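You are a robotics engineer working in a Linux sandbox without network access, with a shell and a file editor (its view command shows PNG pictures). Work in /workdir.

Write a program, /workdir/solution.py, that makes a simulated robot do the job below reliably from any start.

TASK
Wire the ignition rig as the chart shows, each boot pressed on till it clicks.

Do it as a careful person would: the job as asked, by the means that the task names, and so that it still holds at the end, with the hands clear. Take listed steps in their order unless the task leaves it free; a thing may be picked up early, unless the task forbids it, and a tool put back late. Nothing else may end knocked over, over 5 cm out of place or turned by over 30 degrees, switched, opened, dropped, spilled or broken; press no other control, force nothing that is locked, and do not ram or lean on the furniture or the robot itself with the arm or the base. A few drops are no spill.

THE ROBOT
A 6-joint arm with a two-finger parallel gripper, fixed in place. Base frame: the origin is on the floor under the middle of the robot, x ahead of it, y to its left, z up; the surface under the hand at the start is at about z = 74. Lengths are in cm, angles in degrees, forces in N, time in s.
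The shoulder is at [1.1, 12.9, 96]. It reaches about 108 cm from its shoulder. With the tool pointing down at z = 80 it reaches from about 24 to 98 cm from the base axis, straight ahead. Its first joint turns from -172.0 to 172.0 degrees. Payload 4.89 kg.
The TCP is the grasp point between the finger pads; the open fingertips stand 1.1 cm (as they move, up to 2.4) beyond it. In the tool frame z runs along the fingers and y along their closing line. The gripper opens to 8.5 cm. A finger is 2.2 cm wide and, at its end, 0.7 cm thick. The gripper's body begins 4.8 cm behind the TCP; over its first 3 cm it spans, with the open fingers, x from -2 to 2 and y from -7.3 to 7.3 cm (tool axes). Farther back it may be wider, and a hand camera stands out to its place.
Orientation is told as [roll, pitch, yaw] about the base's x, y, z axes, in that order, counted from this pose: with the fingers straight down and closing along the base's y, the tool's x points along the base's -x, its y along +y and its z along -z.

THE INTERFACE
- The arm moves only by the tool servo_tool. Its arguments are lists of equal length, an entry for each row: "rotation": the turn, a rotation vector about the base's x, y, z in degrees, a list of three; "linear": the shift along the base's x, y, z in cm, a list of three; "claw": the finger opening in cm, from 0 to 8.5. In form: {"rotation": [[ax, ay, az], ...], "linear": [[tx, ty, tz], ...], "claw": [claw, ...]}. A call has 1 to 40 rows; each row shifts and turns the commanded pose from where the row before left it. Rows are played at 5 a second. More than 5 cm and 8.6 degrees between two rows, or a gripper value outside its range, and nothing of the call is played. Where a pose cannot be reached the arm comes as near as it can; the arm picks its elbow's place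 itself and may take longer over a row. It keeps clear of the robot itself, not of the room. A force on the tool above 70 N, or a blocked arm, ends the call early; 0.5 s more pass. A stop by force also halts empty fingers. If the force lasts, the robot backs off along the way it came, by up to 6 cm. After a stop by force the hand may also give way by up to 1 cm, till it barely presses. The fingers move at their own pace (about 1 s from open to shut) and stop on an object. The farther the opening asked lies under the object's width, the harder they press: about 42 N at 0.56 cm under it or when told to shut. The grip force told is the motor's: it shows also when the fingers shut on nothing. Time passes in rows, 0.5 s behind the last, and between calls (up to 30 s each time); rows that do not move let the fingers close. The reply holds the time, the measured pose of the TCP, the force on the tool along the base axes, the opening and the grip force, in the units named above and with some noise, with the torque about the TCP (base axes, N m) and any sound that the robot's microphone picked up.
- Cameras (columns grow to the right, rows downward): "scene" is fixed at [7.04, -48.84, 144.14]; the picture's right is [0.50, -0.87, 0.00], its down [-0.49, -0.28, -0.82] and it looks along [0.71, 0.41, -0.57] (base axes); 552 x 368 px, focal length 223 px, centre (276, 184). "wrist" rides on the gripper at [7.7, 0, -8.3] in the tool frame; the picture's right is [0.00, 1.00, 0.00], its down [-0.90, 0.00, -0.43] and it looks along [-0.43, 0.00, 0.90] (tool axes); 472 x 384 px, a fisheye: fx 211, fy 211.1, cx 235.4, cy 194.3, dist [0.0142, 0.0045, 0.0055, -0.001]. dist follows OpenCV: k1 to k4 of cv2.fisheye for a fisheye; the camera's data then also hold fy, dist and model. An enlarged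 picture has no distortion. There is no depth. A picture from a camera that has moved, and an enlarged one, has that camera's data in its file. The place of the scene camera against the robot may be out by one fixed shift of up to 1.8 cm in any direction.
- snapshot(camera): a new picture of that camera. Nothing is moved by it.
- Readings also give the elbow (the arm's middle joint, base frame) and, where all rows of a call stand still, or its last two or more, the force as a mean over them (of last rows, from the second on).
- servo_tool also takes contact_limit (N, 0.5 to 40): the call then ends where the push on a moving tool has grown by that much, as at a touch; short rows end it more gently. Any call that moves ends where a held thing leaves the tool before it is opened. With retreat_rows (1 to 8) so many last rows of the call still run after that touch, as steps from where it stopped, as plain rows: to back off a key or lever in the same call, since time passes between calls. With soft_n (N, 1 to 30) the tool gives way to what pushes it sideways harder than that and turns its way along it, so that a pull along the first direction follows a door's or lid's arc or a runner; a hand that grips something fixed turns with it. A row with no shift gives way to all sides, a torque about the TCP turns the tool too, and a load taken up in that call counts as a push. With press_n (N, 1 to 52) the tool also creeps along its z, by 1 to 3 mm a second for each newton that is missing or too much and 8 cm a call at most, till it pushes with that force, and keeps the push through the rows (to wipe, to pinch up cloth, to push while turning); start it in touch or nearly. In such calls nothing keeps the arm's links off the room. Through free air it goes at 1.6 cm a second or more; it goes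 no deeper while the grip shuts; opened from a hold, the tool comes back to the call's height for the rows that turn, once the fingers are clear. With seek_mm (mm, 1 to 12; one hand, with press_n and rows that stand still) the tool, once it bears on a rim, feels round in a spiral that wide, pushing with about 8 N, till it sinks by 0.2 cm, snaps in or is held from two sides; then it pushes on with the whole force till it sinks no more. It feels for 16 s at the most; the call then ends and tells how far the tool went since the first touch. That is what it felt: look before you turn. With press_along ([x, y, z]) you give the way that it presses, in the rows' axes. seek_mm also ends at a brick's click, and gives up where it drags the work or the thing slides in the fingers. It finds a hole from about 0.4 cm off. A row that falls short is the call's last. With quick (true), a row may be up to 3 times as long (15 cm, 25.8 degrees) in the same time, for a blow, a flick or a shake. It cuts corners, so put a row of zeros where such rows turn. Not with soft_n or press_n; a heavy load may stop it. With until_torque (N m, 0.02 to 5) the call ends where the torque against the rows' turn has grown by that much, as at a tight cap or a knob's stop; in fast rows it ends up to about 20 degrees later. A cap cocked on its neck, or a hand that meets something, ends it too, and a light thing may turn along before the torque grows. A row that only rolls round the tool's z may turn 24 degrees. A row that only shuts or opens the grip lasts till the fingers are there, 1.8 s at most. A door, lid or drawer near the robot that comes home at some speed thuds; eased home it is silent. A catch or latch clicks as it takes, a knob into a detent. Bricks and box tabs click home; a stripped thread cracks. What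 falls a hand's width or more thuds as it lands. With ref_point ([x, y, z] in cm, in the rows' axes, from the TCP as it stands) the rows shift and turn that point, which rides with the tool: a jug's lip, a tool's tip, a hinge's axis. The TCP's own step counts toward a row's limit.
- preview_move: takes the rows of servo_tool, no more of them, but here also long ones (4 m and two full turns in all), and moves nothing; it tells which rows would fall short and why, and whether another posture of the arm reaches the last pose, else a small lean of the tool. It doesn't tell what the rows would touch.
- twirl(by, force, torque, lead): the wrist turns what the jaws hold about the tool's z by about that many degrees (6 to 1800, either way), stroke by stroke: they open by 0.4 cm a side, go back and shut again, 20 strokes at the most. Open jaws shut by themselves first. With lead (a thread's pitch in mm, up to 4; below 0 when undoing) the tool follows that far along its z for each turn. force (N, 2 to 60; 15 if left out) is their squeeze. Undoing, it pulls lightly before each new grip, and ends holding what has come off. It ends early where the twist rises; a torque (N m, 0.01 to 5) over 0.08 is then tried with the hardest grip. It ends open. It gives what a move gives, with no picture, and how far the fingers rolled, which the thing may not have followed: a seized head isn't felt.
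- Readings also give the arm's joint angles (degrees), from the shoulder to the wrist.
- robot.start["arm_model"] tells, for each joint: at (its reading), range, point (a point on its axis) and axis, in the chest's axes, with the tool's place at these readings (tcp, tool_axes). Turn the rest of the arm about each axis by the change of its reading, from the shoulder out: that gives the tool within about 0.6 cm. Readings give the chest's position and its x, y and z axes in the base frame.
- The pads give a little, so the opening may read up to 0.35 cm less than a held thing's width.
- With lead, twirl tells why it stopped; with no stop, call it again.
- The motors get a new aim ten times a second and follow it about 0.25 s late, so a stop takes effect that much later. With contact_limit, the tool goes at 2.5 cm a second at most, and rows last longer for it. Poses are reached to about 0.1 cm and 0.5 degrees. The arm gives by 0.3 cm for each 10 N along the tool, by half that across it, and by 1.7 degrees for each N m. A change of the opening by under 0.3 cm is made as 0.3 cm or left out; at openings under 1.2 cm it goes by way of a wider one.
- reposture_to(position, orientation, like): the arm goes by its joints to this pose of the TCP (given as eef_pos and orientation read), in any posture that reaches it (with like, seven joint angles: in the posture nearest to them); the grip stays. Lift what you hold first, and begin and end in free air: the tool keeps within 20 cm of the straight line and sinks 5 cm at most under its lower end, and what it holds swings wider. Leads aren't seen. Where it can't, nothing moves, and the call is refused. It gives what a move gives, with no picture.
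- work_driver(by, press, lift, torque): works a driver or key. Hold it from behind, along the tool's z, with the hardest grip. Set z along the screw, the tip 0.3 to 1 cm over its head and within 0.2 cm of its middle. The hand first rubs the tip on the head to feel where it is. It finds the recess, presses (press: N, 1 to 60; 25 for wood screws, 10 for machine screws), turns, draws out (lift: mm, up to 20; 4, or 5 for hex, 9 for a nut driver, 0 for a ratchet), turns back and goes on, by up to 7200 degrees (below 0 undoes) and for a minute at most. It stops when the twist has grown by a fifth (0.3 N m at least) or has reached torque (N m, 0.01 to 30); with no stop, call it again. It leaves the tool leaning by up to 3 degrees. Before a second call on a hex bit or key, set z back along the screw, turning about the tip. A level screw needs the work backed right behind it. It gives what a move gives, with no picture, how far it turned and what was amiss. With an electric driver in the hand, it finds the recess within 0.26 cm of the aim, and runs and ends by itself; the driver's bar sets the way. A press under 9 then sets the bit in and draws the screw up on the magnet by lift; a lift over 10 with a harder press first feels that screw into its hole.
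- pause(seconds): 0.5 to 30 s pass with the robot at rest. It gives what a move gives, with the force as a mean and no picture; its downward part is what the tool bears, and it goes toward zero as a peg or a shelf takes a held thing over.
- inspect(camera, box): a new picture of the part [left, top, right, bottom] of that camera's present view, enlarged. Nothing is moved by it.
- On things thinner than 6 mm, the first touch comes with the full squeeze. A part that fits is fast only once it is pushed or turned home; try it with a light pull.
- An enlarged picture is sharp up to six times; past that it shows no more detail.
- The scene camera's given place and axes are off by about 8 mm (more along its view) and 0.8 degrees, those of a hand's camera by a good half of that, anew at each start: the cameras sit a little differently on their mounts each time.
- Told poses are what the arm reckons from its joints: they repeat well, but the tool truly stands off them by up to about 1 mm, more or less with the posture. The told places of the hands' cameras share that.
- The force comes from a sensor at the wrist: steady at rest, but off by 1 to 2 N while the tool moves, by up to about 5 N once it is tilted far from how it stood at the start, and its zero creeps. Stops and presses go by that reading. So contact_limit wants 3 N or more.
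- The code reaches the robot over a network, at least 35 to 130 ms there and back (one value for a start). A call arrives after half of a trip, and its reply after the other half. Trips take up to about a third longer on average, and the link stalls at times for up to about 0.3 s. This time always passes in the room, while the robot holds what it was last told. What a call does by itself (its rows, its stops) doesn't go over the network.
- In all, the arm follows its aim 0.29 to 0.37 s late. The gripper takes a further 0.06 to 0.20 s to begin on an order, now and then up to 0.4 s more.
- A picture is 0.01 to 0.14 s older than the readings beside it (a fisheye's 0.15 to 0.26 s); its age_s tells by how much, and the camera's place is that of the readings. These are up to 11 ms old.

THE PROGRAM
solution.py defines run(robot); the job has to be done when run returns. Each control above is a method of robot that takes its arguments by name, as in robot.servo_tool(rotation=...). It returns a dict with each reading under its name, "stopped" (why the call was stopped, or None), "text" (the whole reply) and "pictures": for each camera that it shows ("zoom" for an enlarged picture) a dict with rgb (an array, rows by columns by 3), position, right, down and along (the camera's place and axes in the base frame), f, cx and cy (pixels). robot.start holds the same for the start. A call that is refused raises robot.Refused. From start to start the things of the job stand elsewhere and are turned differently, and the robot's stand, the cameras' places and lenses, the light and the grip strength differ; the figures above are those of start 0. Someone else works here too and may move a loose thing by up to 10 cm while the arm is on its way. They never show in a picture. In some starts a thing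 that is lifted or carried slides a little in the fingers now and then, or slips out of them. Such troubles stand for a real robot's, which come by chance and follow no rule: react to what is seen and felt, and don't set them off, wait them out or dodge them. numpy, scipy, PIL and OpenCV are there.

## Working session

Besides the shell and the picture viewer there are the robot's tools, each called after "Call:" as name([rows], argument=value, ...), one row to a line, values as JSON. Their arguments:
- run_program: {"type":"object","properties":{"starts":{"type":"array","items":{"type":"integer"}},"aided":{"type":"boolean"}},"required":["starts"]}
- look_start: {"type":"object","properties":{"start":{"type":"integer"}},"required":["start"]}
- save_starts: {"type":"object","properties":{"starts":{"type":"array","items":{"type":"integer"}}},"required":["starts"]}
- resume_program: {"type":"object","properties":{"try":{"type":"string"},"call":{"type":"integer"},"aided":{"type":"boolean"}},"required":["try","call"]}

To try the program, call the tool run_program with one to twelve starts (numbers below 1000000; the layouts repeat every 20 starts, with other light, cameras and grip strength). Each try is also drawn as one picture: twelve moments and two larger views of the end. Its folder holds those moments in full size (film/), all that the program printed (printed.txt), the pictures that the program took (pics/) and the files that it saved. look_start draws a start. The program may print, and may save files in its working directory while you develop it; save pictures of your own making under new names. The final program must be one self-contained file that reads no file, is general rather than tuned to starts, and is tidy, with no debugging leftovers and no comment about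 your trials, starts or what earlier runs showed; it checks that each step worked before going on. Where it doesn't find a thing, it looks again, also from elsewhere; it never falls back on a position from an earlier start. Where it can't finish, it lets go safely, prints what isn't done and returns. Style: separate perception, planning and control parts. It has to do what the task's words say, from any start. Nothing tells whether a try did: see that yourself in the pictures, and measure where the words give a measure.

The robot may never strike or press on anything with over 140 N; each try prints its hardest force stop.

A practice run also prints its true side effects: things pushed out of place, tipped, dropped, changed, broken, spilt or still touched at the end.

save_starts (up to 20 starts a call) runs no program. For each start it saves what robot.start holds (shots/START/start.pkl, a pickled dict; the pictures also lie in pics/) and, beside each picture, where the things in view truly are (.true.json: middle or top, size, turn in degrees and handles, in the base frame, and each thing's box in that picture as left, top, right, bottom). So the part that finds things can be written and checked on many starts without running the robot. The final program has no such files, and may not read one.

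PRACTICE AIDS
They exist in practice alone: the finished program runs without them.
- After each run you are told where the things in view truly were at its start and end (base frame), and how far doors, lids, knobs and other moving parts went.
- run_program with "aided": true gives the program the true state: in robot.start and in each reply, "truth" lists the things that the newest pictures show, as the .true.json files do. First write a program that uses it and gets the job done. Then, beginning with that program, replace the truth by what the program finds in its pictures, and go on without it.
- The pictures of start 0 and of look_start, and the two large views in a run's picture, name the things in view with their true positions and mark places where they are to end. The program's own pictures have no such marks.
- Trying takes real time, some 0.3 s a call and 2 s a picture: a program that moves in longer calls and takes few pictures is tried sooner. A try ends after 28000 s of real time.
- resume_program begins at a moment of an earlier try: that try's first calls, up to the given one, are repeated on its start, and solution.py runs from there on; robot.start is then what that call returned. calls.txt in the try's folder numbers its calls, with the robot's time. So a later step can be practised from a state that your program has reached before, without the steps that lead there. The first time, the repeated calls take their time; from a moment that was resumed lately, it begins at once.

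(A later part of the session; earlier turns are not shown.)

```bash
cd /workdir && wc -l src/*.py solution.py && awk 'length>120 {print FILENAME": "FNR}' src/*.py && cat src/c_planning.py
```

```text
   286 src/a_geometry.py
   680 src/b_perception.py
   733 src/c_planning.py
   114 src/d_control.py
   406 src/e_job.py
  2219 solution.py
  4438 total
src/c_planning.py: 295


# =============================================================================
# Planning
# =============================================================================

TRAVEL_HEIGHT = 29.5
CARRY_HEIGHT = 33.0
NEAREST_X = 32.0
PAD_HALF_WIDTH = 1.1
CABLE_MARGIN = 1.0
WRAP_LIMIT = 125.0
HOVER = 2.0
NO_LOAD = np.zeros((0, 4))


# ---- The robot --------------------------------------------------------------

class Arm:
    """Kinematics of the six-joint arm, elbow up, from the robot's own description."""

    MAST = np.array([-7.5, -16.5])

    def __init__(self, start):
        model = start["arm_model"]
        chest = Pose(np.array(start["chest position"]), np.array(start["chest axes"]).T)
        points, axes = chest.to_world(model["point"]), unit(model["axis"]) @ chest.axes.T
        side = axes[1]
        self.base = points[0]
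        self.upper = np.linalg.norm(np.cross(points[3] - points[1], side))
        self.fore = np.linalg.norm(np.cross(points[4] - points[3], side))
        self.offset = (points[5] - self.base) @ side
        self.link = abs((points[6] - points[5]) @ axes[5])
        self.hand = (chest.to_world(model["tcp"]) - points[5]) @ axes[6]
        self.limits = np.delete(model["range"], 2, axis=0) + [[3, -3], [3, -3], [12, -6], [5, -5], [5, -5], [5, -5]]
        self.limits[4] = [15, 165]

    def solve(self, poses):
        """Joint angles, spheres around the links, and the play (under 0 or NaN where a pose is out of reach).

        The play is what is left to a joint's end, in degrees, or to the robot's own body, in steps of 4 mm.
        """
        at, axes = stacked(poses)
        tool_x, tool_z = axes[..., 0], axes[..., 2]
        wrist = at - self.hand * tool_z
        x, y, _ = (wrist - self.base).T
        with np.errstate(invalid="ignore"):
            pan = np.arctan2(y, x) - np.arcsin(self.offset / np.hypot(x, y))
            out = np.column_stack([np.cos(pan), np.sin(pan), 0 * pan])
            side = np.cross(UP, out)
            link = unit(np.cross(tool_z, side))
            knuckle = wrist - self.link * link
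            reach, rise = np.sum((knuckle - self.base) * out, axis=1), knuckle[:, 2] - self.base[2]
            bend = np.arccos((reach ** 2 + rise ** 2 - self.upper ** 2 - self.fore ** 2) / (2 * self.upper * self.fore))
            lean = np.arctan2(reach, rise) - np.arctan2(self.fore * np.sin(bend), self.upper + self.fore * np.cos(bend))
            pitch = lean + bend + np.arctan2(link[:, 2], np.sum(link * out, axis=1))
            swing = np.arccos(np.sum(tool_z * side, axis=1))
            roll = np.arctan2(np.sum(tool_x * np.cross(link, tool_z), axis=1), -np.sum(tool_x * link, axis=1))
        joints = np.degrees(np.column_stack([pan, lean, bend, pitch, swing, roll]))
        elbow = self.base + self.upper * (out * np.sin(lean)[:, None] + UP * np.cos(lean)[:, None])
        forearm = knuckle - self.offset * side
        centres = [wrist - 1.5 * tool_z, wrist + 4 * tool_z, (wrist + knuckle) / 2, knuckle - 1.5 * link,
                   (knuckle + forearm) / 2, forearm, 0.8 * forearm + 0.2 * elbow, 0.6 * forearm + 0.4 * elbow]
        upper_arm = self.base + self.offset * side, elbow + self.offset * side
        gaps = [segment_distance(self.MAST, elbow[:, :2], forearm[:, :2]) - 9.5,
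                segment_distance(self.MAST, *(end[:, :2] for end in upper_arm)) - 17.5,
                segment_distance(at - 6 * tool_z, *upper_arm) - 18,
                *(segment_distance(at + axes @ [0, y, -7], elbow, forearm) - 11.4 for y in (-4.5, 4.5)),
                *(segment_distance(point, self.base, self.base - 30 * UP) - 17.5 for point in (at, forearm))]
        plays = np.column_stack([joints - self.limits[:, 0], self.limits[:, 1] - joints, np.transpose(gaps) / 0.4])
        return joints, spheres_at(np.stack(centres, axis=1), 6.0), plays.min(axis=1)

    def reaches(self, pose):
        return self.solve([pose])[2][0] > 0


def stacked(poses):
    return np.reshape([pose.at for pose in poses], (-1, 3)), np.reshape([pose.axes for pose in poses], (-1, 3, 3))


def spheres_at(centres, radius):
    """Spheres as rows (x, y, z, radius)."""
    return np.concatenate([centres, np.broadcast_to(radius, np.shape(centres)[:-1])[..., None]], axis=-1)


def fingertip_reach(opening):
    """How far the fingertips stand beyond the TCP."""
    return np.sqrt(5.715 ** 2 - (opening / 2 - 0.49) ** 2) - 3.29


def hand_spheres(opening):
    """Spheres in the tool frame that fill the gripper and its camera."""
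    half, tip = opening / 2, fingertip_reach(opening)
    finger = [(x, half + 0.38, tip - back, 0.38) for x in (-0.72, 0, 0.72) for back in (0.38, 1.1, 1.8, 2.6, 3.4)]
    finger += [(x, half + y, tip, 0.0) for x in (-PAD_HALF_WIDTH, PAD_HALF_WIDTH) for y in (0, 0.75)]
    finger += [(0, half + 0.75, tip - 1.5, 0.6), (0, half + 0.9, tip - 2.6, 0.8)]
    finger += [(x, y, z, 1.0) for x in (-0.5, 0.5) for y, z in (
        (half + 1.0, tip - 4.0), (half + 2.4, tip - 5.0), (half / 2 + 4.2, tip - 7.0), (5.7, -7.0), (4.5, -8.0))]
    finger += [(x, y, z, 0.8) for x in (-1.2, 1.2) for y, z in ((half + 0.8, tip - 5.6), (half / 2 + 1.1, -5.2))]
    finger += [(0, 2.2, -8.0, 2.3)]
    body = [(0, 0, -11.6, 4.0), (0, 0, -14.5, 4.1), (0, 0, -17.5, 4.4)]
    camera = [(8.2, 0, -9.9, 2.5), (6.0, 0, -11.5, 0.9), (4.6, 0, -12.2, 0.9)]
    box = [(-4.8, y, z, 0.6) for y in (-1.6, -0.55, 0.55, 1.6) for z in (-9.1, -10.5, -11.9)]
    return np.vstack([finger, np.array(finger) * [1, -1, 1, 1], body, camera, box])


def boot_spheres(boot):
    shape = boot.shape
    along = np.linspace(shape.shoulder, shape.length - 0.6 * shape.radius, 4)
    return spheres_at(boot.tip + along[:, None] * boot.axis, shape.radius)


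# ---- How leads behave -------------------------------------------------------

def arch(a, b):
    """Points on the bow that a lead makes between two upright boots' tips."""
    share = np.linspace(0, 1, 60)[:, None]
    inward = 0.15 * (b - a) * [1, 1, 0]
    for lift in np.arange(20.0, 4.0, -0.5):
        points = ((1 - share) ** 3 * a + 3 * (1 - share) ** 2 * share * (a + lift * UP + inward)
                  + 3 * (1 - share) * share ** 2 * (b + lift * UP - inward) + share ** 3 * b)
        if length_of(points) < CABLE_LENGTH:
            break
    return resampled(points, 0.4)


def hanging_end(upright, outward):
    """The cable and the free boot of a lead that stands on one boot and bends over to one side."""
    bend = np.array([(0, 0), (0.1, 3), (0.7, 6), (1.5, 8), (2.8, 10), (4, 11.1), (5.2, 11.3), (6.5, 10.5),
                     (7.3, 9), (6.9, 6), (6.1, 3), (5.3, 0.5), (4.4, -3.4)])
    cable = resampled(upright.tip + bend @ [outward, -upright.axis], 0.4)
    axis = unit(upright.axis - 0.17 * outward)
    return cable, Boot(upright.partner_shape, upright.colour, cable[-1], axis, support=1.0)


def dangling(boot):
    """Spheres round a lead that hangs from a level boot."""
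    sag = np.array([(4, 1), (8, 2), (11.5, 4.5), (14, 8), (14, 12), (12, 16), (9.5, 19), (7, 21)])
    return spheres_at(boot.tip - sag @ [unit(boot.axis * [1, 1, 0]), UP], 3.0)


def burden(lead, boot, leads):
    """A cost for lifting a lead at one end from under its own other leg, or from under other leads."""
    def covers(upper, lower):
        upper, lower = (uniform_filter1d(cable, 7, axis=0, mode="nearest") for cable in (upper, lower))
        offsets = upper[:, None] - lower
        return np.any((np.linalg.norm(offsets[..., :2], axis=-1) < 0.3) & (offsets[..., 2] > 0.15))

    return (sum(8 * covers(lead.leg(other), lead.leg(boot)) for other in lead.boots if other is not boot)
            + sum(3 * covers(other.cable, lead.cable) for other in leads if other is not lead))


# ---- Ways -------------------------------------------------------------------

@dataclass(frozen=True, eq=False)
class Scene:
    """What the hand has to keep clear of.  Cables give way, all else is hard.

    `failed` are the poses of grips that came to nothing; no grip may cost more than `limit`.
    Looks are turned by `swerve`, so that a second try does not see and go the same way as the first.
    """
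    arm: Arm
    rig: Rig
    boots: tuple
    cables: np.ndarray
    failed: tuple = ()
    limit: float = 10.0
    swerve: float = 0.0

    @cached_property
    def cable_tree(self):
        return cKDTree(self.cables)

    def plus(self, boots=(), cables=()):
        return replace(self, boots=(*self.boots, *boots), cables=np.concatenate([self.cables, *cables]))

    def without(self, boot):
        """The scene less this boot and the first of its cable."""
        own = segment_distance(self.cables, boot.mouth, boot.tip - 3.5 * boot.axis) < 0.9
        return replace(self, boots=tuple(b for b in self.boots if b is not boot), cables=self.cables[~own])

    def without_cable(self, stretch):
        return replace(self, cables=self.cables[cKDTree(stretch).query(self.cables)[0] > 0.6])

    def room(self, spheres):
        """Gap between each sphere and the hard things."""
        centres = spheres[..., :3]
        gaps = [centres[..., 2] - self.rig.table + 0.15, self.rig.distance(centres)]
        return reduce(np.minimum, gaps + [boot.distance(centres) for boot in self.boots]) - spheres[..., 3]

    def push(self, spheres):
        """A cost for each set of spheres: 0 if well clear of the cables, 1 at a touch, then steeply more."""
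        apart = self.cable_tree.query(spheres[..., :3], distance_upper_bound=7.5)[0] - spheres[..., 3] - CABLE_RADIUS
        return np.maximum(0, 1 - apart.min(axis=-1) / CABLE_MARGIN) ** 2

    def rate(self, poses, opening, load=NO_LOAD, slack=0.0):
        """For each tool pose: the least gap (-inf if out of reach), and the push on cables."""
        _, links, play = self.arm.solve(poses)
        fine = play > -slack
        local = np.vstack([hand_spheres(opening), load])
        at, axes = (part[fine] for part in stacked(poses))
        centres = local[:, :3] @ axes.transpose(0, 2, 1) + at[:, None]
        spheres = np.concatenate([spheres_at(centres, local[:, 3]), links[fine]], axis=1)
        gaps, pushes = np.full(len(poses), -np.inf), np.zeros(len(poses))
        gaps[fine], pushes[fine] = self.room(spheres).min(axis=1), self.push(spheres)
        return gaps, pushes

    def toll(self, poses, opening, load=NO_LOAD, floor=0.2):
        """The cost of going through poses; infinite if the arm cannot, or a gap is under `floor`."""
        gaps, pushes = self.rate(poses, opening, load, slack=2.5)
        smooth = np.all(np.abs(np.diff(self.arm.solve(poses)[0], axis=0)) < 40)
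        if not smooth or gaps.min() < floor:
            return np.inf
        return np.sum(pushes + 3 * np.maximum(0, 0.6 - gaps) ** 2) + 0.02 * len(poses)


def heading_of(axes):
    """The heading of a tool, taken from its closing line."""
    return wrapped(bearing_of(axes[..., 1]) - 90)


def between(start, goal, long_way=False, step=2.5):
    """Poses on a straight line to the goal, turning about the upright one way or the other."""
    first, last = heading_of(start.axes), heading_of(goal.axes)
    sweep = wrapped(last - first)
    if long_way:
        sweep -= np.copysign(360, sweep)
    lean = turn(-UP * first) @ start.axes
    change = turn_of(turn(-UP * last) @ goal.axes @ lean.T)
    count = int(max(np.linalg.norm(goal.at - start.at) / step, (abs(sweep) + np.linalg.norm(change)) / 8)) + 1
    return [Pose(start.at + share * (goal.at - start.at),
                 turn(UP * (first + share * sweep)) @ turn(share * change) @ lean)
            for share in np.arange(1, count + 1) / count]


def through(corners, step=2.5):
    """Poses on the straight lines from each corner to the next."""
    return [pose for a, b in zip(corners, corners[1:]) for pose in between(a, b, step=step)]


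def raised(arm, pose, height):
    """The pose lifted to a height, and drawn in or pushed out as far as the arm needs."""
    lifted = pose.shifted(UP * max(0.0, height - pose.at[2]))
    inward = unit((arm.base - pose.at) * [1, 1, 0])
    options = (lifted.shifted(inward * shift) for shift in (0, 3, 6, -3, 10, -6, 15, -10, 20, -15))
    return next((option for option in options if arm.reaches(option)), lifted)


@dataclass(frozen=True, eq=False)
class Way:
    """Poses to go through, and what that costs."""
    poses: list
    cost: float


def cheapest(options):
    """The option with the least cost; None if there is none with a finite cost."""
    return min((option for option in options if option and np.isfinite(option.cost)),
               key=lambda option: option.cost, default=None)


def climbs(scene, pose, height, opening, load=NO_LOAD, floor=0.2):
    """Ways from a pose up to a height above the table: straight, or first back or aside."""
    rear, side = -unit(pose.axes[:, 2] * [1, 1, 0]), pose.axes[:, 1]
    shifts = [-back * pose.axes[:, 2] for back in (4, 8, 13)]
    shifts += [4 * rear + UP, 8 * rear + 2 * UP, 3 * side + 4 * rear + 5 * UP, -3 * side + 4 * rear + 5 * UP]
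    for corners in [[pose]] + [[pose, pose.shifted(shift)] for shift in shifts]:
        poses = [pose] + through(corners + [raised(scene.arm, corners[-1], scene.rig.table + height)], 2.0)
        yield Way(poses, scene.toll(poses, opening, load, floor))


def crossing_way(scene, start, goal, opening, load=NO_LOAD):
    """A way between two poses high above the table: straight, bowed, or wholly farther out from the base."""
    inward = unit((scene.arm.base - (start.at + goal.at) / 2) * [1, 1, 0])
    for (bow, shift), long_way in product(((0, 0), (8, 0), (-8, 0), (16, 0), (0, -10), (0, -20)), (False, True)):
        poses = [start] + between(start, goal, long_way, 3.5)
        bends = shift + bow * np.sin(np.linspace(0, np.pi, len(poses)))
        poses = [pose.shifted(inward * bend) for pose, bend in zip(poses, bends)]
        poses = through([start, *poses, goal] if shift else poses, 4.0)
        cost = scene.toll([start] + poses, opening, load)
        if np.isfinite(cost):
            return Way(poses, 0.3 * cost)
    return None


def circling_way(scene, start, goal, held):
    """The way with a dangling lead between two poses high above the table: on an arc round the front of the rig."""
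    middle = scene.rig.frame.to_world([4.5, 4, 0])
    ends = (np.array([start.at, goal.at]) - middle) * [1, 1, 0]
    near, far = np.linalg.norm(ends, axis=1)
    ways = []
    for wide, long_way in product((0, 26, 32), (False, True)):
        line = [start] + between(start, goal, long_way, 2.0)
        share = np.linspace(0, 1, len(line))
        radii = np.maximum(near + share * (far - near), np.minimum(near + 60 * share, far + 60 * (1 - share)).clip(0, wide))
        poses = [Pose(middle + radius * bearing(angle) + UP * (pose.at[2] - middle[2]), pose.axes)
                 for pose, radius, angle in zip(line, radii, np.linspace(*bearing_of(ends) % 360, len(line)))]
< truncated lines 307-465 >
...ct(range(0, 360, 20), (18, 36, 54)))
        for (heading, tilt), way, (short, cost) in product(leans, ways, ((0, 0), (0.2, 0.6), (0.4, 1.2), (0.55, 1.8))):
            tool_z = tool_axes(heading, tilt)[:, 2]
            tool_y = way * unit(np.cross(tool_z, axis))
            if abs(tool_z @ axis) < 0.9:
                at = point - (fingertip_reach(width) - 0.6 + short) * tool_z
                poses.append(Pose(at, np.column_stack([np.cross(tool_y, tool_z), tool_y, tool_z])))
                costs.append(toll + cost + 0.02 * tilt + 2 * abs(tool_y[2]) + (way < 0))
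        return rank_grips(others, boot, width, poses, costs)

    def on_cable(n):
        point, axis = leg[n - 2:n + 3].mean(axis=0), unit(leg[n - 4] - leg[n + 4])
        reach = length_of(leg[:n + 1])
        return (replace(grip, in_line=replace(boot, tip=point + reach * axis, axis=axis)) for grip in
                grips_at(scene.without_cable(leg[:n + 8]), point, axis, 2 * CABLE_RADIUS, 1 + 0.1 * reach, (1,)))

    on_boot = grips_at(scene.without(boot), boot.middle + 0.4 * boot.axis, boot.axis, 2 * boot.shape.radius, 0, (1, -1))
    return merge(on_boot, *map(on_cable, range(6, len(leg) - 4, 6)), key=lambda grip: grip.cost)


def best_grip(scene, start, grips, afterwards=lambda grip: 0.0):
    """The best of the grips, with the way to it; those that have failed count against their like."""
    best, limit = None, scene.limit
    for grip in grips:
        if grip.cost > limit:
            break
        cost = grip.cost + afterwards(grip)
        cost += 3 * sum(np.linalg.norm(grip.pose.backed(10).at - pose.backed(10).at) < 2.5 for pose in scene.failed)
        way = cost < limit and route(scene, start, grip.pose.backed(5), TRAVEL_HEIGHT, grip.opening)
        if way and cost + way.cost < limit:
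            limit = cost + way.cost
            best = replace(grip, cost=limit, approach=way.poses)
    return best


def laying_places(scene, boot, aside, taken):
    """(cost, pose) for the places on the table to lay a lead; cheap where it has room and is easy to pick up.

    The boot lies along the pose's x, the rest of the lead behind it and `aside`.
    `taken` are the points of the table on which other leads lie.
    """
    rig, others = scene.rig, cKDTree(np.vstack([taken[:, :2], [[-999, 0]]]))
    patch = grid(np.arange(-14.0, 7, 4), aside * np.arange(-4.0, 13, 4), boot.shape.radius).reshape(-1, 3)
    lying = [replace(boot, tip=boot.shape.radius * UP, axis=bearing(swing)) for swing in (0, -25, 25)]
    for x, y, heading in product(range(-24, 13, 4), range(-44, 57, 4), range(-120, 121, 30)):
        place = Pose(rig.frame.to_world([x, y, 0]), turn(UP * heading))
        area = place.to_world(patch)
        sideways = rig.frame.to_local(np.vstack([area, place.to_world([-20, 0, 0])]))[:, 1]
        if (area[:, 0].min() < max(NEAREST_X, rig.frame.at[0] + rig.TABLE_FRONT)
                or sideways.min() < rig.TABLE_RIGHT or sideways.max() > rig.TABLE_LEFT
                or (to_rig := rig.distance(area).min()) < 1):
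            continue
        gap = min(others.query(area[:, :2])[0].min() - 3, to_rig)
        later = [grip_pose(laid.to_world(place), UP, 31, 0.5, 0.8).backed(back) for laid in lying for back in (1, 8)]
        blocked = scene.rate(later, 3.0)[0] < 0.3
        if not blocked[:2].any():
            yield 0.4 * max(0, 8 - gap) + 2 * max(0, 2 - gap) + 2 * blocked.sum(), place


def plan_laying(scene, start, held, side, taken):
    """The way to above a bare place for a lead, and the steps that lay it there.

    The steps sweep away from the other boot, which is on the tool's `side` and lands first; that spreads the two.
    """
    rig, skyward = scene.rig, np.cross(held.axis, [0, 1, 0]) * -np.sign(held.axis[0])
    level = np.array([held.axis, np.cross(skyward, held.axis), skyward])
    aside, fingers = np.copysign(1, side * level[1, 1]), hand_spheres(3.0)
    height = max(held.shape.radius + 0.3, 0.3 - np.min((fingers[:, :3] - held.tip) @ skyward - fingers[:, 3]))

    places = sorted(((cost + 0.05 * np.linalg.norm(place.at - start.at), place)
                     for cost, place in laying_places(scene, held, aside, taken)), key=lambda option: option[0])
    best, sweep = Way([], np.inf), None
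    for rank, (cost, place) in enumerate(places):
        if cost + 0.02 * rank > best.cost:
            break
        goal = Pose(place.to_world(height * UP - level @ held.tip), place.axes @ level)
        steps = [goal.shifted(place.axes @ step) for step in ([0, 8 * aside, 6], [0, 6 * aside, 1.2], [0, 0, 0])]
        down = scene.rate(steps, 3.0)[0].min() > 0.3 and cheapest(climbs(scene, steps[0], TRAVEL_HEIGHT, 3.0))
        over = down and circling_way(scene, start, down.poses[-1], held)
        if over and cost + over.cost < best.cost:
            best, sweep = Way(over.poses + down.poses[-2::-1], cost + over.cost), through(steps, 1.0)
    if not sweep:
        raise Setback("there is no room to lay a lead down")
    return best.poses, sweep


# ---- Pressing on ------------------------------------------------------------

def seat_pose(held, terminal, heading):
    """Tool pose at which the boot in the hand sits home on a terminal."""
    level = tool_axes(heading, 0)
    axes = aligning(level @ held.axis, -UP) @ level
    return Pose(terminal.seat - axes @ held.mouth, axes)


def seats(scene, held, terminal, step=15):
    """Poses all round for pressing the held boot onto a terminal, and their costs (infinite if blocked)."""
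    poses = [seat_pose(held, terminal, scene.rig.yaw + heading) for heading in range(-180, 180, step)]
    hovers = [pose.shifted(UP * (terminal.depth + HOVER)) for pose in poses]
    width = 2 * held.shape.radius
    rated = [scene.rate(hovers, width)]
    rated += [scene.rate([pose.backed(back) for pose in poses], width + 0.9) for back in (0, 3, 6)]
    gaps, pushes = np.min([r[0] for r in rated], axis=0), np.sum([r[1] for r in rated], axis=0)
    clear = [gap > 0.15 and sees(scene, hover, held.to_world(hover)) for gap, hover in zip(gaps, hovers)]
    return poses, np.where(clear, pushes + 2 * np.clip(0.7 - gaps, 0, 1), np.inf)


def second_seats(scene, held, anchor, terminal, natural):
    """As `seats`, for a lead's free end; the cable is best left on the side of the hand that is `natural`."""
    bow = arch(anchor, terminal.seated_boot(held.colour).tip)[:-9]
    poses, costs = seats(scene.plus(cables=[bow]), held, terminal)
    sides = np.array([cable_side(pose, terminal.top, anchor) for pose in poses])
    costs += ((sides - natural) / 120) ** 2 + 0.02 * np.maximum(0, np.abs(sides) - 80)
    return poses, np.where(np.abs(sides) < WRAP_LIMIT - 10, costs, np.inf)


def second_grip(scene, start, lead, terminal):
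    """The best grip on a lead's free end, for pressing it onto a terminal; None if there is none."""
    anchor, boot = lead.boots

    def side(grip):
        return cable_side(grip.pose, boot.tip, anchor.tip)

    def seating(grip):
        _, costs = second_seats(scene, grip.held, anchor.tip, terminal, side(grip))
        return costs.min() + 0.02 * max(0, abs(side(grip)) - 90)

    with_lead = scene.plus([boot], [lead.cable])
    grips = (grip for grip in pressing_grips(with_lead, boot) if abs(side(grip)) < WRAP_LIMIT - 10)
    return best_grip(with_lead, start, islice(grips, 60), seating)


def plan_swing(scene, start, lead, terminal):
    """A grip on a lead's fast boot, and poses that turn it on its post till the free end is easy to take.

    Both are None if no such turn helps.
    """
    anchor, boot = lead.boots
    bare, with_lead = scene.without(anchor), scene.plus([boot], [lead.cable])

    def swing(angle):
        return Pose(anchor.tip - turn(UP * angle) @ anchor.tip, turn(UP * angle))

    def steps(angle):
        return [swing(part) for part in np.linspace(0, angle, abs(angle) // 5 + 1)]

    @cache
    def gain(angle):
        spheres = np.vstack([boot_spheres(boot), spheres_at(lead.cable[8::3], CABLE_RADIUS)])
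        swept = np.array([spheres_at(step.to_world(spheres[:, :3]), spheres[:, 3]) for step in steps(angle)])
        swung = Lead((anchor, boot.to_world(swing(angle))), swing(angle).to_world(lead.cable))
        grip = bare.room(swept).min() > -0.6 and second_grip(scene, start, swung, terminal)
        return grip.cost + 0.2 * bare.push(swept).sum() if grip else np.inf

    def stroke(grip):
        ways = [Way([], np.inf)]
        for angle in range(-90, 91, 15):
            if angle and gain(angle) < scene.limit:
                poses = [Pose(step.to_world(grip.pose.at), step.axes @ grip.pose.axes) for step in steps(angle)]
                ways.append(Way(poses, gain(angle) + 0.3 * bare.toll(poses + [poses[-1].backed(5)], grip.width + 0.9)))
        return min(ways, key=lambda way: way.cost)

    grip = best_grip(with_lead, start, pressing_grips(with_lead, anchor), lambda grip: stroke(grip).cost)
    return grip, grip and stroke(grip).poses


def wiring_order(scene, wires):
    """The wires in the order that leaves the most room for the hand at each terminal."""
    def usual_hold(terminal, colour):
        boot = Boot(terminal.shape, colour, np.zeros(3), bearing(0))
        return boot.to_local(grip_pose(boot, UP, 35, 0.8, 0.5))

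    @cache
    def tightness(wire, earlier):
        room = scene
        for other in earlier:
            boots = [end.seated_boot(other.colour) for end in other.ends]
            room = room.plus(boots, [arch(*(boot.tip for boot in boots))])
        first, second = wire.ends
        rated = (seats(room, usual_hold(first, wire.colour), first),
                 second_seats(room, usual_hold(second, wire.colour), first.seated_boot(wire.colour).tip, second, 0))
        return sum(1 / (0.01 + np.sum(1 / (1 + costs))) for _, costs in rated)

    return min(permutations(wires),
               key=lambda order: sum(tightness(wire, frozenset(order[:n])) for n, wire in enumerate(order)))


def plan_first_end(scene, start, held, side, terminal, other):
    """The way to above a terminal, such that the free end will hang where it is easy to take on.

    The lead bends over to the tool's +y or -y, as the sign of `side` tells.
    """
    cable, partner = hanging_end(held, np.array([0, np.copysign(1, side), 0]))
    load = np.vstack([boot_spheres(held), boot_spheres(partner), spheres_at(cable[8::3], CABLE_RADIUS)])
    fitted = terminal.seated_boot(held.colour)
    poses, costs = seats(scene, held, terminal)
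    later = np.full(len(poses), scene.limit + 2)
    for n in np.flatnonzero(costs < costs.min() + 8):
        hanging = partner.to_world(poses[n])
        close = replace(hanging, tip=hanging.tip + 0.15 * (fitted.tip - hanging.tip) * [1, 1, -0.5])
        grips = [second_grip(scene.plus([fitted]), start, Lead((fitted, boot), poses[n].to_world(cable)), other)
                 for boot in (hanging, close)]
        astray = wrapped(bearing_of(hanging.tip - fitted.tip) - bearing_of(other.top - fitted.tip))
        later[n] = np.mean([grip.cost if grip else later[n] for grip in grips])
        costs[n] += (astray / 100) ** 2 + 2 * np.clip(0.5 - scene.room(boot_spheres(hanging)).min(), 0, 2)
    costs += 0.6 * later + 0.2 * (np.roll(later, 1) + np.roll(later, -1))
    ways = []
    for n in np.argsort(costs)[:8]:
        if np.isfinite(costs[n]):
            above = poses[n].shifted(UP * (terminal.depth + HOVER))
            way = route(scene, start, above, CARRY_HEIGHT, 2 * held.shape.radius, load)
            ways.append(way and replace(way, cost=way.cost + costs[n]))
    if not cheapest(ways):
        raise Setback(f"the {terminal.name} cannot be got at")
    return cheapest(ways)


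def plan_second_end(scene, start, held, anchor, terminal):
    """The way to above a terminal with a lead's free end, between the cables and not winding its own round the hand.

    It is the cheapest path through a lattice of places and headings for the upright boot.
    """
    width, load, tip = 2 * held.shape.radius, boot_spheres(held), start.to_world(held.tip)
    poses, costs = second_seats(scene, held, anchor, terminal, cable_side(start, tip, anchor))
    goal = terminal.seated_boot(held.colour).tip + UP * (terminal.depth + HOVER)
    pitch, middle = np.array([2.0, 2.0, 2.5]), np.array([13, 13, 0])
    tips = goal + (np.moveaxis(np.indices((27, 27, 7)), 0, -1) - middle) * pitch

    def level(point):
        return np.linalg.norm((tips - point)[..., :2], axis=-1)

    def pose_at(node):
        axes = poses[node[3]].axes
        return Pose(tips[tuple(node[:3])] - axes @ held.tip, axes)

    near = (level(tip) + level(goal) < level(tip)[tuple(middle)] + 12) & (level(anchor) > 3)
    near &= np.linalg.norm(tips - anchor, axis=-1) < CABLE_LENGTH - 9
    near[[0, -1]] = near[:, [0, -1]] = near[:, :, -1] = False
    sides = np.abs(np.stack([cable_side(pose, tips, anchor) for pose in poses], axis=-1))
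    nodes = np.argwhere(near[..., None] & (sides < WRAP_LIMIT))
    gaps, pushes = scene.rate([pose_at(node) for node in nodes], width, load)
    tolls = np.full(sides.shape, np.inf)
    tolls[tuple(nodes.T)] = np.where(gaps > 0.5, pushes + np.maximum(0, 1.5 - gaps) ** 2, np.inf)
    tolls += 0.005 * np.maximum(0, sides - 80)
    ends = np.full(sides.shape, np.inf)
    ends[tuple(middle)] = costs
    totals, descend = cheapest_paths(tolls, ends, 0.03 * np.r_[pitch, 3.0])

    entries = np.argwhere(np.isfinite(totals))
    offsets = (np.linalg.norm(tips[tuple(entries[:, :3].T)] - tip - 3 * UP, axis=1)
               + 0.1 * np.abs(wrapped(heading_of(stacked(poses)[1][entries[:, 3]]) - heading_of(start.axes))))
    ways = []
    for node in entries[np.argsort(offsets)[:40]]:
        lift = through([start, start.shifted(UP), pose_at(node)], 1.0)
        rest = through([pose_at(step) for step in descend(node)], 1.0)
        if np.isfinite(scene.toll(lift[-1:] + rest, width, load, 0.1)):
            ways.append(Way(lift + rest, 0.5 * scene.toll(lift, width, floor=-0.3) + totals[tuple(node)]))
    if not cheapest(ways):
        raise Setback(f"the {terminal.name} cannot be got at")
    return cheapest(ways)


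def cheapest_paths(tolls, ends, pitch):
    """The cost from each node of a wrapped lattice to the best end, and a function that lists that path."""
    moves = np.moveaxis(np.indices((3,) * tolls.ndim), 0, -1) - 1
    lengths = np.linalg.norm(moves * pitch, axis=-1)
    totals, before = ends, None
    while not np.array_equal(totals, before):
        totals, before = np.minimum(totals, grey_erosion(totals, structure=-lengths, mode="wrap") + tolls), totals

    def descend(node):
        path = [node]
        while totals[tuple(path[-1])] < ends[tuple(path[-1])]:
            around = (path[-1] + moves[lengths > 0]) % tolls.shape
            path.append(around[np.argmin(totals[tuple(around.T)] + lengths[lengths > 0])])
        return path

    return totals, descend
```

```bash
cd /workdir && cat src/e_job.py
```

```text
# =============================================================================
# The job
# =============================================================================

class Job:
    """The steps of the job, and what is known of the scene."""

    TRIES_PER_WIRE = 7
    TRIES_PER_LEAD = 2
    GUARD = 12

    def __init__(self, robot):
        self.hand, self.arm = Hand(robot), Arm(robot.start)
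        self.rig = None
        self.wires = ()
        self.seated = set()      # terminals with a boot clicked on
        self.fitted = {}         # for each wire with a seated end: its lead, a seated boot first
        self.patches = []        # (colour, points) of the leads on the table
        self.lead_place = None   # where the loose lead that is next was last
        self.way_in = []         # the poses by which the hand came to a lead
        self.trail = []          # the poses since the fingers shut on that lead
        self.failed = []         # grips that were tried since the last click
        self.tries = 0           # earlier tries at the wire in hand

    # ---- Getting about ------------------------------------------------------

    def fitted_leads(self, skip=None):
        return [lead for wire, lead in self.fitted.items() if wire is not skip]

    def scene(self, skip=None):
        """The rig with the leads that are fitted to it, but for that of one wire."""
        leads = self.fitted_leads(skip)
        return Scene(self.arm, self.rig, tuple(boot for lead in leads for boot in lead.boots),
                     np.concatenate([np.zeros((0, 3))] + [lead.cable for lead in leads]),
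                     tuple(self.failed), limit=10.0 + 3 * self.tries, swerve=(0, 15, -15, 30, -30)[self.tries % 5])

    def go(self, poses, guard=GUARD):
        """Follow poses, feeling for contact wherever the hand is as low as the fitted leads."""
        def careful(pose):
            return pose.at[2] < self.rig.table + TRAVEL_HEIGHT - 3 and self.rig.distance(pose.at - 20 * UP) < 12

        if self.trail:
            self.trail += poses
        for slow, stretch in groupby(poses, careful):
            self.hand.follow(list(stretch), guard if slow else None)

    def retrace(self, poses):
        """Go back along poses to the first, as far as nothing holds the hand."""
        hand = self.hand
        here = np.argmin([np.linalg.norm(pose.backed(10).at - hand.pose.backed(10).at) for pose in poses])
        with suppress(Setback):
            self.go(poses[max(here - 1, 0)::-1], guard=18)

    def rise(self, height=TRAVEL_HEIGHT):
        """Go up to a height above the table; a way on which the hand is caught is given up for the next."""
        hand = self.hand
        if hand.pose.at[2] > self.rig.table + height - 0.5:
            return
        ways = sorted(climbs(self.scene(), hand.pose, height, hand.opening, floor=-5), key=lambda way: way.cost)
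        for guard, way in product((self.GUARD, 28), ways[:4]):
            with suppress(Setback):
                return self.go(way.poses[1:], guard)
            self.retrace(way.poses)
        raise Stuck("the hand is caught")

    def travel(self, goal):
        """Go up, across and to a pose; if there is no way from where the hand is, it is first set upright."""
        hand = self.hand
        self.rise()
        way = route(self.scene(), hand.pose, goal, TRAVEL_HEIGHT, hand.opening)
        if not way:
            upright = Pose(hand.pose.at, tool_axes(heading_of(hand.pose.axes), 0))
            hand.move(raised(self.arm, upright, self.rig.table + CARRY_HEIGHT + 3), guard=self.GUARD)
            way = route(self.scene(), hand.pose, goal, TRAVEL_HEIGHT, hand.opening)
        if not way:
            raise Setback("there is no clear way for the hand")
        self.go(way.poses)

    # ---- Looking ------------------------------------------------------------

    def look_from(self, poses, point, radius):
        views = []
        for pose in poses:
            self.travel(pose)
            views.append(self.hand.close_up(point, radius))
        if len(views) < 3:
            raise Setback("a place cannot be seen from enough sides")
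        return views

    def find_rig(self):
        hand = self.hand
        height = TABLE_GUESS + 40
        for x, y in ((62, -8), (62, -28), (62, 12), (45, -8), (75, -8)):
            hand.move(hand.pose.shifted(UP * (height - hand.pose.at[2])), step=4)
            hand.move(Pose(np.array([x, y, height]), TOOL_DOWN), step=4)
            self.rig = sight_rig(hand.overview())
            if self.rig is None:
                continue
            middle, poses = calibration_poses(self.rig)
            with suppress(Setback):
                views = self.look_from(filter(self.arm.reaches, poses), middle, 12.5)
                self.rig, hand.mount = calibrate([view.picture for view in views], self.rig)
                return
        raise Setback("the rig was not found")

    def read_chart(self):
        middle, terminals = self.rig.chart.to_world([0, 16, 0]), self.rig.terminals
        for heading, slant, distance in ((0, 55, 40), (15, 45, 36), (-15, 60, 46)):
            with suppress(Setback):
                self.travel(look_pose(middle, self.rig.yaw + heading, slant, distance, ahead=25))
            towers = read_chart(self.hand.close_up(middle, 17), self.rig)
            if towers:
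                wires = [Wire("red", (terminals[plug], terminals[tower])) for plug, tower in towers.items()]
                wires.append(Wire("blue", (terminals["coil"], terminals["centre tower"])))
                self.wires = wiring_order(self.scene(), wires)
                return
        raise Setback("the chart could not be read")

    def overlook(self, stations):
        """(colour, points) for the patches of cable on the table, as seen from above these stations."""
        places = self.rig.frame.to_world([(x, y, 0) for x, y in stations])
        patches = []
        for n, place in enumerate(places):
            self.travel(raised(self.arm, Pose(place, tool_axes(self.rig.yaw, 5)), self.rig.table + 38))
            for colour, patch in lead_patches(self.hand.overview(), self.rig):
                distances = np.linalg.norm(places - patch.mean(axis=0), axis=1)
                if distances[n] < distances.min() + 6:
                    patches.append((colour, patch))
        return patches

    def lead_places(self, colour):
        """(middle, radius) of the places where a loose lead may lie, the likeliest and plainest first.

        Leads that have had their tries go last.
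        """
        if self.lead_place is not None:
            place, self.lead_place = self.lead_place, None
            yield place, 15
        for stations in (((-3, 35), (-3, -28)), ((16, 42), (16, -35), (-20, 3))):
            self.patches = self.overlook(stations)
            patches, passed = plainest_first(self.patches, colour), self.tries // self.TRIES_PER_LEAD
            for patch in patches[passed:] + patches[:passed]:
                middle = (patch.min(axis=0) + patch.max(axis=0)) / 2
                yield middle, np.linalg.norm(patch - middle, axis=1).max() + 5
        for y in (10, -4):
            yield self.rig.frame.to_world([5, y, 5]), 16

    def find_loose_leads(self, colour):
        """The leads round a loose one of this colour, and the scene with them in it."""
        for middle, radius in self.lead_places(colour):
            scene = self.scene()
            poses = look_poses(scene, middle, 30, 28, (0, 90, -90, 45, -45, 135, -135, 30, -30), 3)
            if len(poses) < 3:
                continue
            views = self.look_from(poses, middle, radius)
            leads = find_leads(views, middle, radius + 2, self.rig, self.fitted_leads())
            if any(lead.colour == colour for lead in leads):
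                self.lead_place = middle
                top = self.rig.table + (15 if self.rig.distance(middle) < 4 else 7)
                cables = [cable_cloud(views, tint, self.rig.table - 0.3, top) for tint in ("red", "blue")]
                cables += [lead.cable for lead in leads if len(lead.boots) == 2]
                return leads, scene.plus([boot for lead in leads for boot in lead.boots], cables)
        raise Setback(f"no loose {colour} lead was found")

    def find_free_end(self, wire):
        """Look at a lead that is fast by one end till its other boot is found; gives the lead."""
        anchor, found = self.fitted[wire].boots[0], []
        scene = self.scene(skip=wire).plus([anchor])
        for radius, slant, headings in ((12, 55, (0, 50, -50, 90, -90, 25, -25, 125, -125)),
                                        (13, 40, (115, -115, 70, -70, 150, -150, 20, -20)),
                                        (19, 35, (0, 80, -80, 40, -40, 120, -120))):
            end = self.fitted[wire].cable[-1] - 1.5 * UP
            poses = look_poses(scene, end, slant, 28, headings, 3, rise=7)
            views = self.look_from(poses, end + 7 * UP, radius)
            boots = distinct(views, find_boots(views, end, radius + 2, self.rig, [wire.colour]), scene.boots)
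            lead = follow_lead(views, anchor, boots, self.fitted_leads(skip=wire))
            if len(lead.boots) == 2:
                found.append(lead)
                self.fitted[wire] = max(found, key=lambda lead: lead.boots[1].support)
                if lead.boots[1].support > 0.7:
                    break
            elif not found and self.rig.distance(lead.cable[-1]) < 12:
                self.fitted[wire] = lead
        if not found:
            raise Setback(f"the free end of {wire} was not found")
        return self.fitted[wire]

    def inspect(self):
        """See which boots still sit home, and how the fitted leads run."""
        middle, poses = inspection_poses(self.scene())
        views = self.look_from(poses, middle, 17)
        for wire in list(self.fitted):
            home = {end: end.seated_boot(wire.colour) for end in wire.ends if end in self.seated}
            boots = [boot for end, boot in home.items() if sits_home(views, boot) or self.sits_on_a_close_look(boot)]
            self.seated -= {end for end, boot in home.items() if boot not in boots}
            if not boots:
                self.lead_place = self.fitted.pop(wire).cable.mean(axis=0)
                continue
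            if len(boots) == 1:
                self.fitted[wire] = follow_lead(views, boots[0], [], self.fitted_leads(skip=wire))
                continue
            cable, partner = trace_cable(views, boots[0], boots, [])
            self.fitted[wire] = Lead(tuple(boots), cable if partner else arch(boots[0].tip, boots[1].tip))

    def sits_on_a_close_look(self, seated):
        scene = self.scene()
        scene = replace(scene, boots=tuple(boot for boot in scene.boots if boot.distance(seated.middle) > 0))
        poses = look_poses(scene, seated.middle, 55, 30, (20, -20, 60, -60, 100, -100, 135, -135), 4, rise=3)
        views = self.look_from(poses, seated.middle, 6)
        return any(sits_home(pair, seated) for pair in combinations(views, 2))

    # ---- Handling -----------------------------------------------------------

    def check_grip(self, width):
        if not width - 0.4 < self.hand.opening < width + 0.3:
            raise Setback("the lead is not in the fingers")

    def held_now(self, expected):
        """The boot as it sits in the fingers now, if it can be pressed on like that."""
        hand = self.hand
        view = hand.close_up(hand.pose.to_world(expected.middle), 3.2)
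        self.check_grip(2 * expected.shape.radius)
        held = boot_in_hand(view, hand.pose, expected)
        plain = held.support > (0.28 if np.linalg.norm(held.tip - expected.tip) < 0.4 else 0.42)
        if not (plain and well_held(held)):
            raise Setback("the boot sits badly in the fingers")
        return held

    def take(self, grip):
        """Go to a boot, see that it is still there and grip it; gives it in the tool's frame."""
        hand, boot = self.hand, grip.boot
        hand.set_opening(grip.opening)
        self.failed.append(grip.pose)
        self.way_in = [hand.pose, *grip.approach, *between(grip.approach[-1], grip.pose, step=1.2)]
        self.go(grip.approach)
        seen = fit_boot([hand.close_up(boot.middle, 4)], boot, leash=lambda fit: 0.3 * (fit.middle - boot.middle))
        if seen.support < 0.4 or np.linalg.norm(seen.middle - boot.middle) > 0.3:
            raise Setback("the boot has moved")
        hand.move(grip.pose, step=1.2, guard=self.GUARD)
        hand.settle(grip.pose)
        hand.set_opening(0)
        self.trail = [hand.pose]
        self.check_grip(grip.width)
        return replace(grip, pose=hand.pose).held

    def let_go(self):
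        hand = self.hand
        hand.set_opening(max(hand.opening, 1.0) + 0.9)
        self.way_in, self.trail = [], []
        hand.move(hand.pose.backed(5), step=1.2, guard=18)

    def recover(self):
        """After a setback: take what is held back to where it was, let go and leave by the way the hand came."""
        hand, way_in, trail = self.hand, self.way_in, self.trail
        self.way_in, self.trail = [], []
        hand.rest()
        if trail and hand.opening > 0.15:
            self.retrace([pose.shifted(UP * 0.3) for pose in trail])
        elif len(trail) > 1:
            self.lead_place = hand.pose.at * [1, 1, 0] + UP * self.rig.table
        if trail:
            hand.set_opening(max(hand.opening, 1.0) + 0.9)
        if any(np.linalg.norm(pose.at - hand.pose.at) < 2.5 for pose in way_in):
            self.retrace(way_in)

    def press_on(self, scene, held, terminal):
        """From above a terminal: press the boot on till it clicks and let go."""
        hand = self.hand
        heading = heading_of(hand.pose.axes)
        for force, rocking in ((32, 8), (40, -8), (46, 10)):
            held = self.held_now(held)
            seat = seat_pose(held, terminal, heading)
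            if scene.rate([seat], hand.opening, slack=5)[0][0] < -0.4:
                raise Setback("the boot has slid too far in the fingers")
            above = seat.shifted(UP * (terminal.depth + 0.5))
            hand.move(above, step=1.0, guard=15)
            hand.settle(above)
            if hand.press(held, terminal, force, rocking):
                self.seated.add(terminal)
                self.failed = []
                return
            hand.move(hand.pose.shifted(UP * (terminal.depth + HOVER)), step=1.0)
        raise Setback(f"the boot did not click onto the {terminal.name}")

    def lay_elsewhere(self, grip, side):
        """Lift a lead and lay it where it is easy to get at."""
        hand = self.hand
        held = self.take(grip)
        self.rise()
        taken = np.concatenate([np.zeros((0, 3))] + [patch for _, patch in self.patches])
        way, sweep = plan_laying(self.scene(), hand.pose, held, side, taken)
        self.go(way)
        hand.follow(sweep, self.GUARD)
        self.check_grip(grip.width)
        boot = held.to_world(hand.pose)
        self.lead_place = boot.tip - 4 * boot.axis + np.copysign(4, side) * hand.pose.axes[:, 1]
        self.let_go()

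    def pick_up_lead(self, wire):
        """Take a loose lead for a wire by its first boot; gives that in the tool's frame, and the side of the other."""
        hand = self.hand

        def lifting(grip):
            return burden(own[grip.boot], grip.boot, leads)

        def side(grip):
            return grip.pose.to_local(own[grip.boot].cable)[:, 1].mean()

        for _ in range(3):
            leads, scene = self.find_loose_leads(wire.colour)
            own = {boot: lead for lead in leads if lead.colour == wire.colour for boot in lead.boots}
            grip = cheapest(best_grip(scene, hand.pose, pressing_grips(scene, boot), lifting)
                            for boot in own if boot.shape is wire.ends[0].shape)
            if grip:
                return self.held_now(self.take(grip)), side(grip)
            grip = cheapest(best_grip(scene, hand.pose, lifting_grips(scene, boot, lead.leg(boot)), lifting)
                            for boot, lead in own.items())
            if not grip:
                break
            self.lay_elsewhere(grip, side(grip))
        raise Setback(f"a {wire.colour} lead cannot be got at")

    def pick_up_free_end(self, scene, wire, terminal):
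        """Take the free boot of a wire's lead, if need be after swinging it round; gives it in the tool's frame."""
        hand = self.hand
        for swings_left in (2, 1, 0):
            lead = self.find_free_end(wire)
            grip = second_grip(scene, hand.pose, lead, terminal)
            easier = replace(scene, limit=grip.cost) if grip else scene
            if not swings_left or easier.limit <= 3:
                break
            turning, poses = plan_swing(easier, hand.pose, lead, terminal)
            if not turning:
                break
            self.take(turning)
            self.go(poses)
            swung = hand.pose.to_world(turning.pose.to_local(lead.cable))
            self.fitted[wire] = Lead((lead.boots[0], lead.boots[1].to_local(turning.pose).to_world(hand.pose)), swung)
            self.let_go()
        if not grip:
            raise Setback(f"the free end of {wire} cannot be got at")
        return self.held_now(self.take(grip))

    def fit_first_end(self, wire):
        hand, (terminal, other) = self.hand, wire.ends
        held, side = self.pick_up_lead(wire)
        self.rise(CARRY_HEIGHT)
        self.travel(raised(self.arm, Pose(hand.pose.at, seat_pose(held, terminal, heading_of(hand.pose.axes)).axes), 0))
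        self.go(plan_first_end(self.scene(), hand.pose, held, side, terminal, other).poses)
        self.press_on(self.scene(), held, terminal)
        boot = terminal.seated_boot(wire.colour)
        cable, partner = hanging_end(boot, np.sign(side) * hand.pose.axes[:, 1])
        self.fitted[wire], self.lead_place = Lead((boot, partner), cable), None
        self.let_go()

    def fit_second_end(self, wire):
        hand, terminal = self.hand, next(end for end in wire.ends if end not in self.seated)
        anchor, home = self.fitted[wire].boots[0], terminal.seated_boot(wire.colour)
        scene = self.scene(skip=wire).plus([anchor])
        held = self.pick_up_free_end(scene, wire, terminal)
        self.go(plan_second_end(scene, hand.pose, held, anchor.tip, terminal).poses)
        self.press_on(scene, held, terminal)
        self.fitted[wire] = Lead((anchor, home), arch(anchor.tip, home.tip))
        self.let_go()

    # ---- The whole ----------------------------------------------------------

    def unfinished(self):
        return [wire for wire in self.wires if not self.seated.issuperset(wire.ends)]

    def wire_up(self):
        """Fit the leads in turn, and look the rig over after each; a boot that has come off is fitted again."""
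        tries = Counter()
        while wire := next((wire for wire in self.unfinished() if tries[wire] < self.TRIES_PER_WIRE), None):
            self.tries = tries[wire]
            tries[wire] += 1
            try:
                if wire not in self.fitted:
                    self.fit_first_end(wire)
                self.fit_second_end(wire)
            except Setback as setback:
                print(f"Trying again: {setback}.")
                if tries[wire] % self.TRIES_PER_LEAD == 0:
                    self.lead_place = None
                self.recover()
            if self.fitted:
                with suppress(Setback):
                    self.inspect()


def run(robot):
    job = Job(robot)
    try:
        job.find_rig()
        job.read_chart()
        job.wire_up()
        job.rise()
    except (Setback, Stuck) as trouble:
        print(f"Stopped: {trouble}.")
        job.recover()
    if not job.wires:
        print("Not done: no lead is fitted.")
    for wire in job.unfinished():
        print(f"Not done: {wire}.")
```

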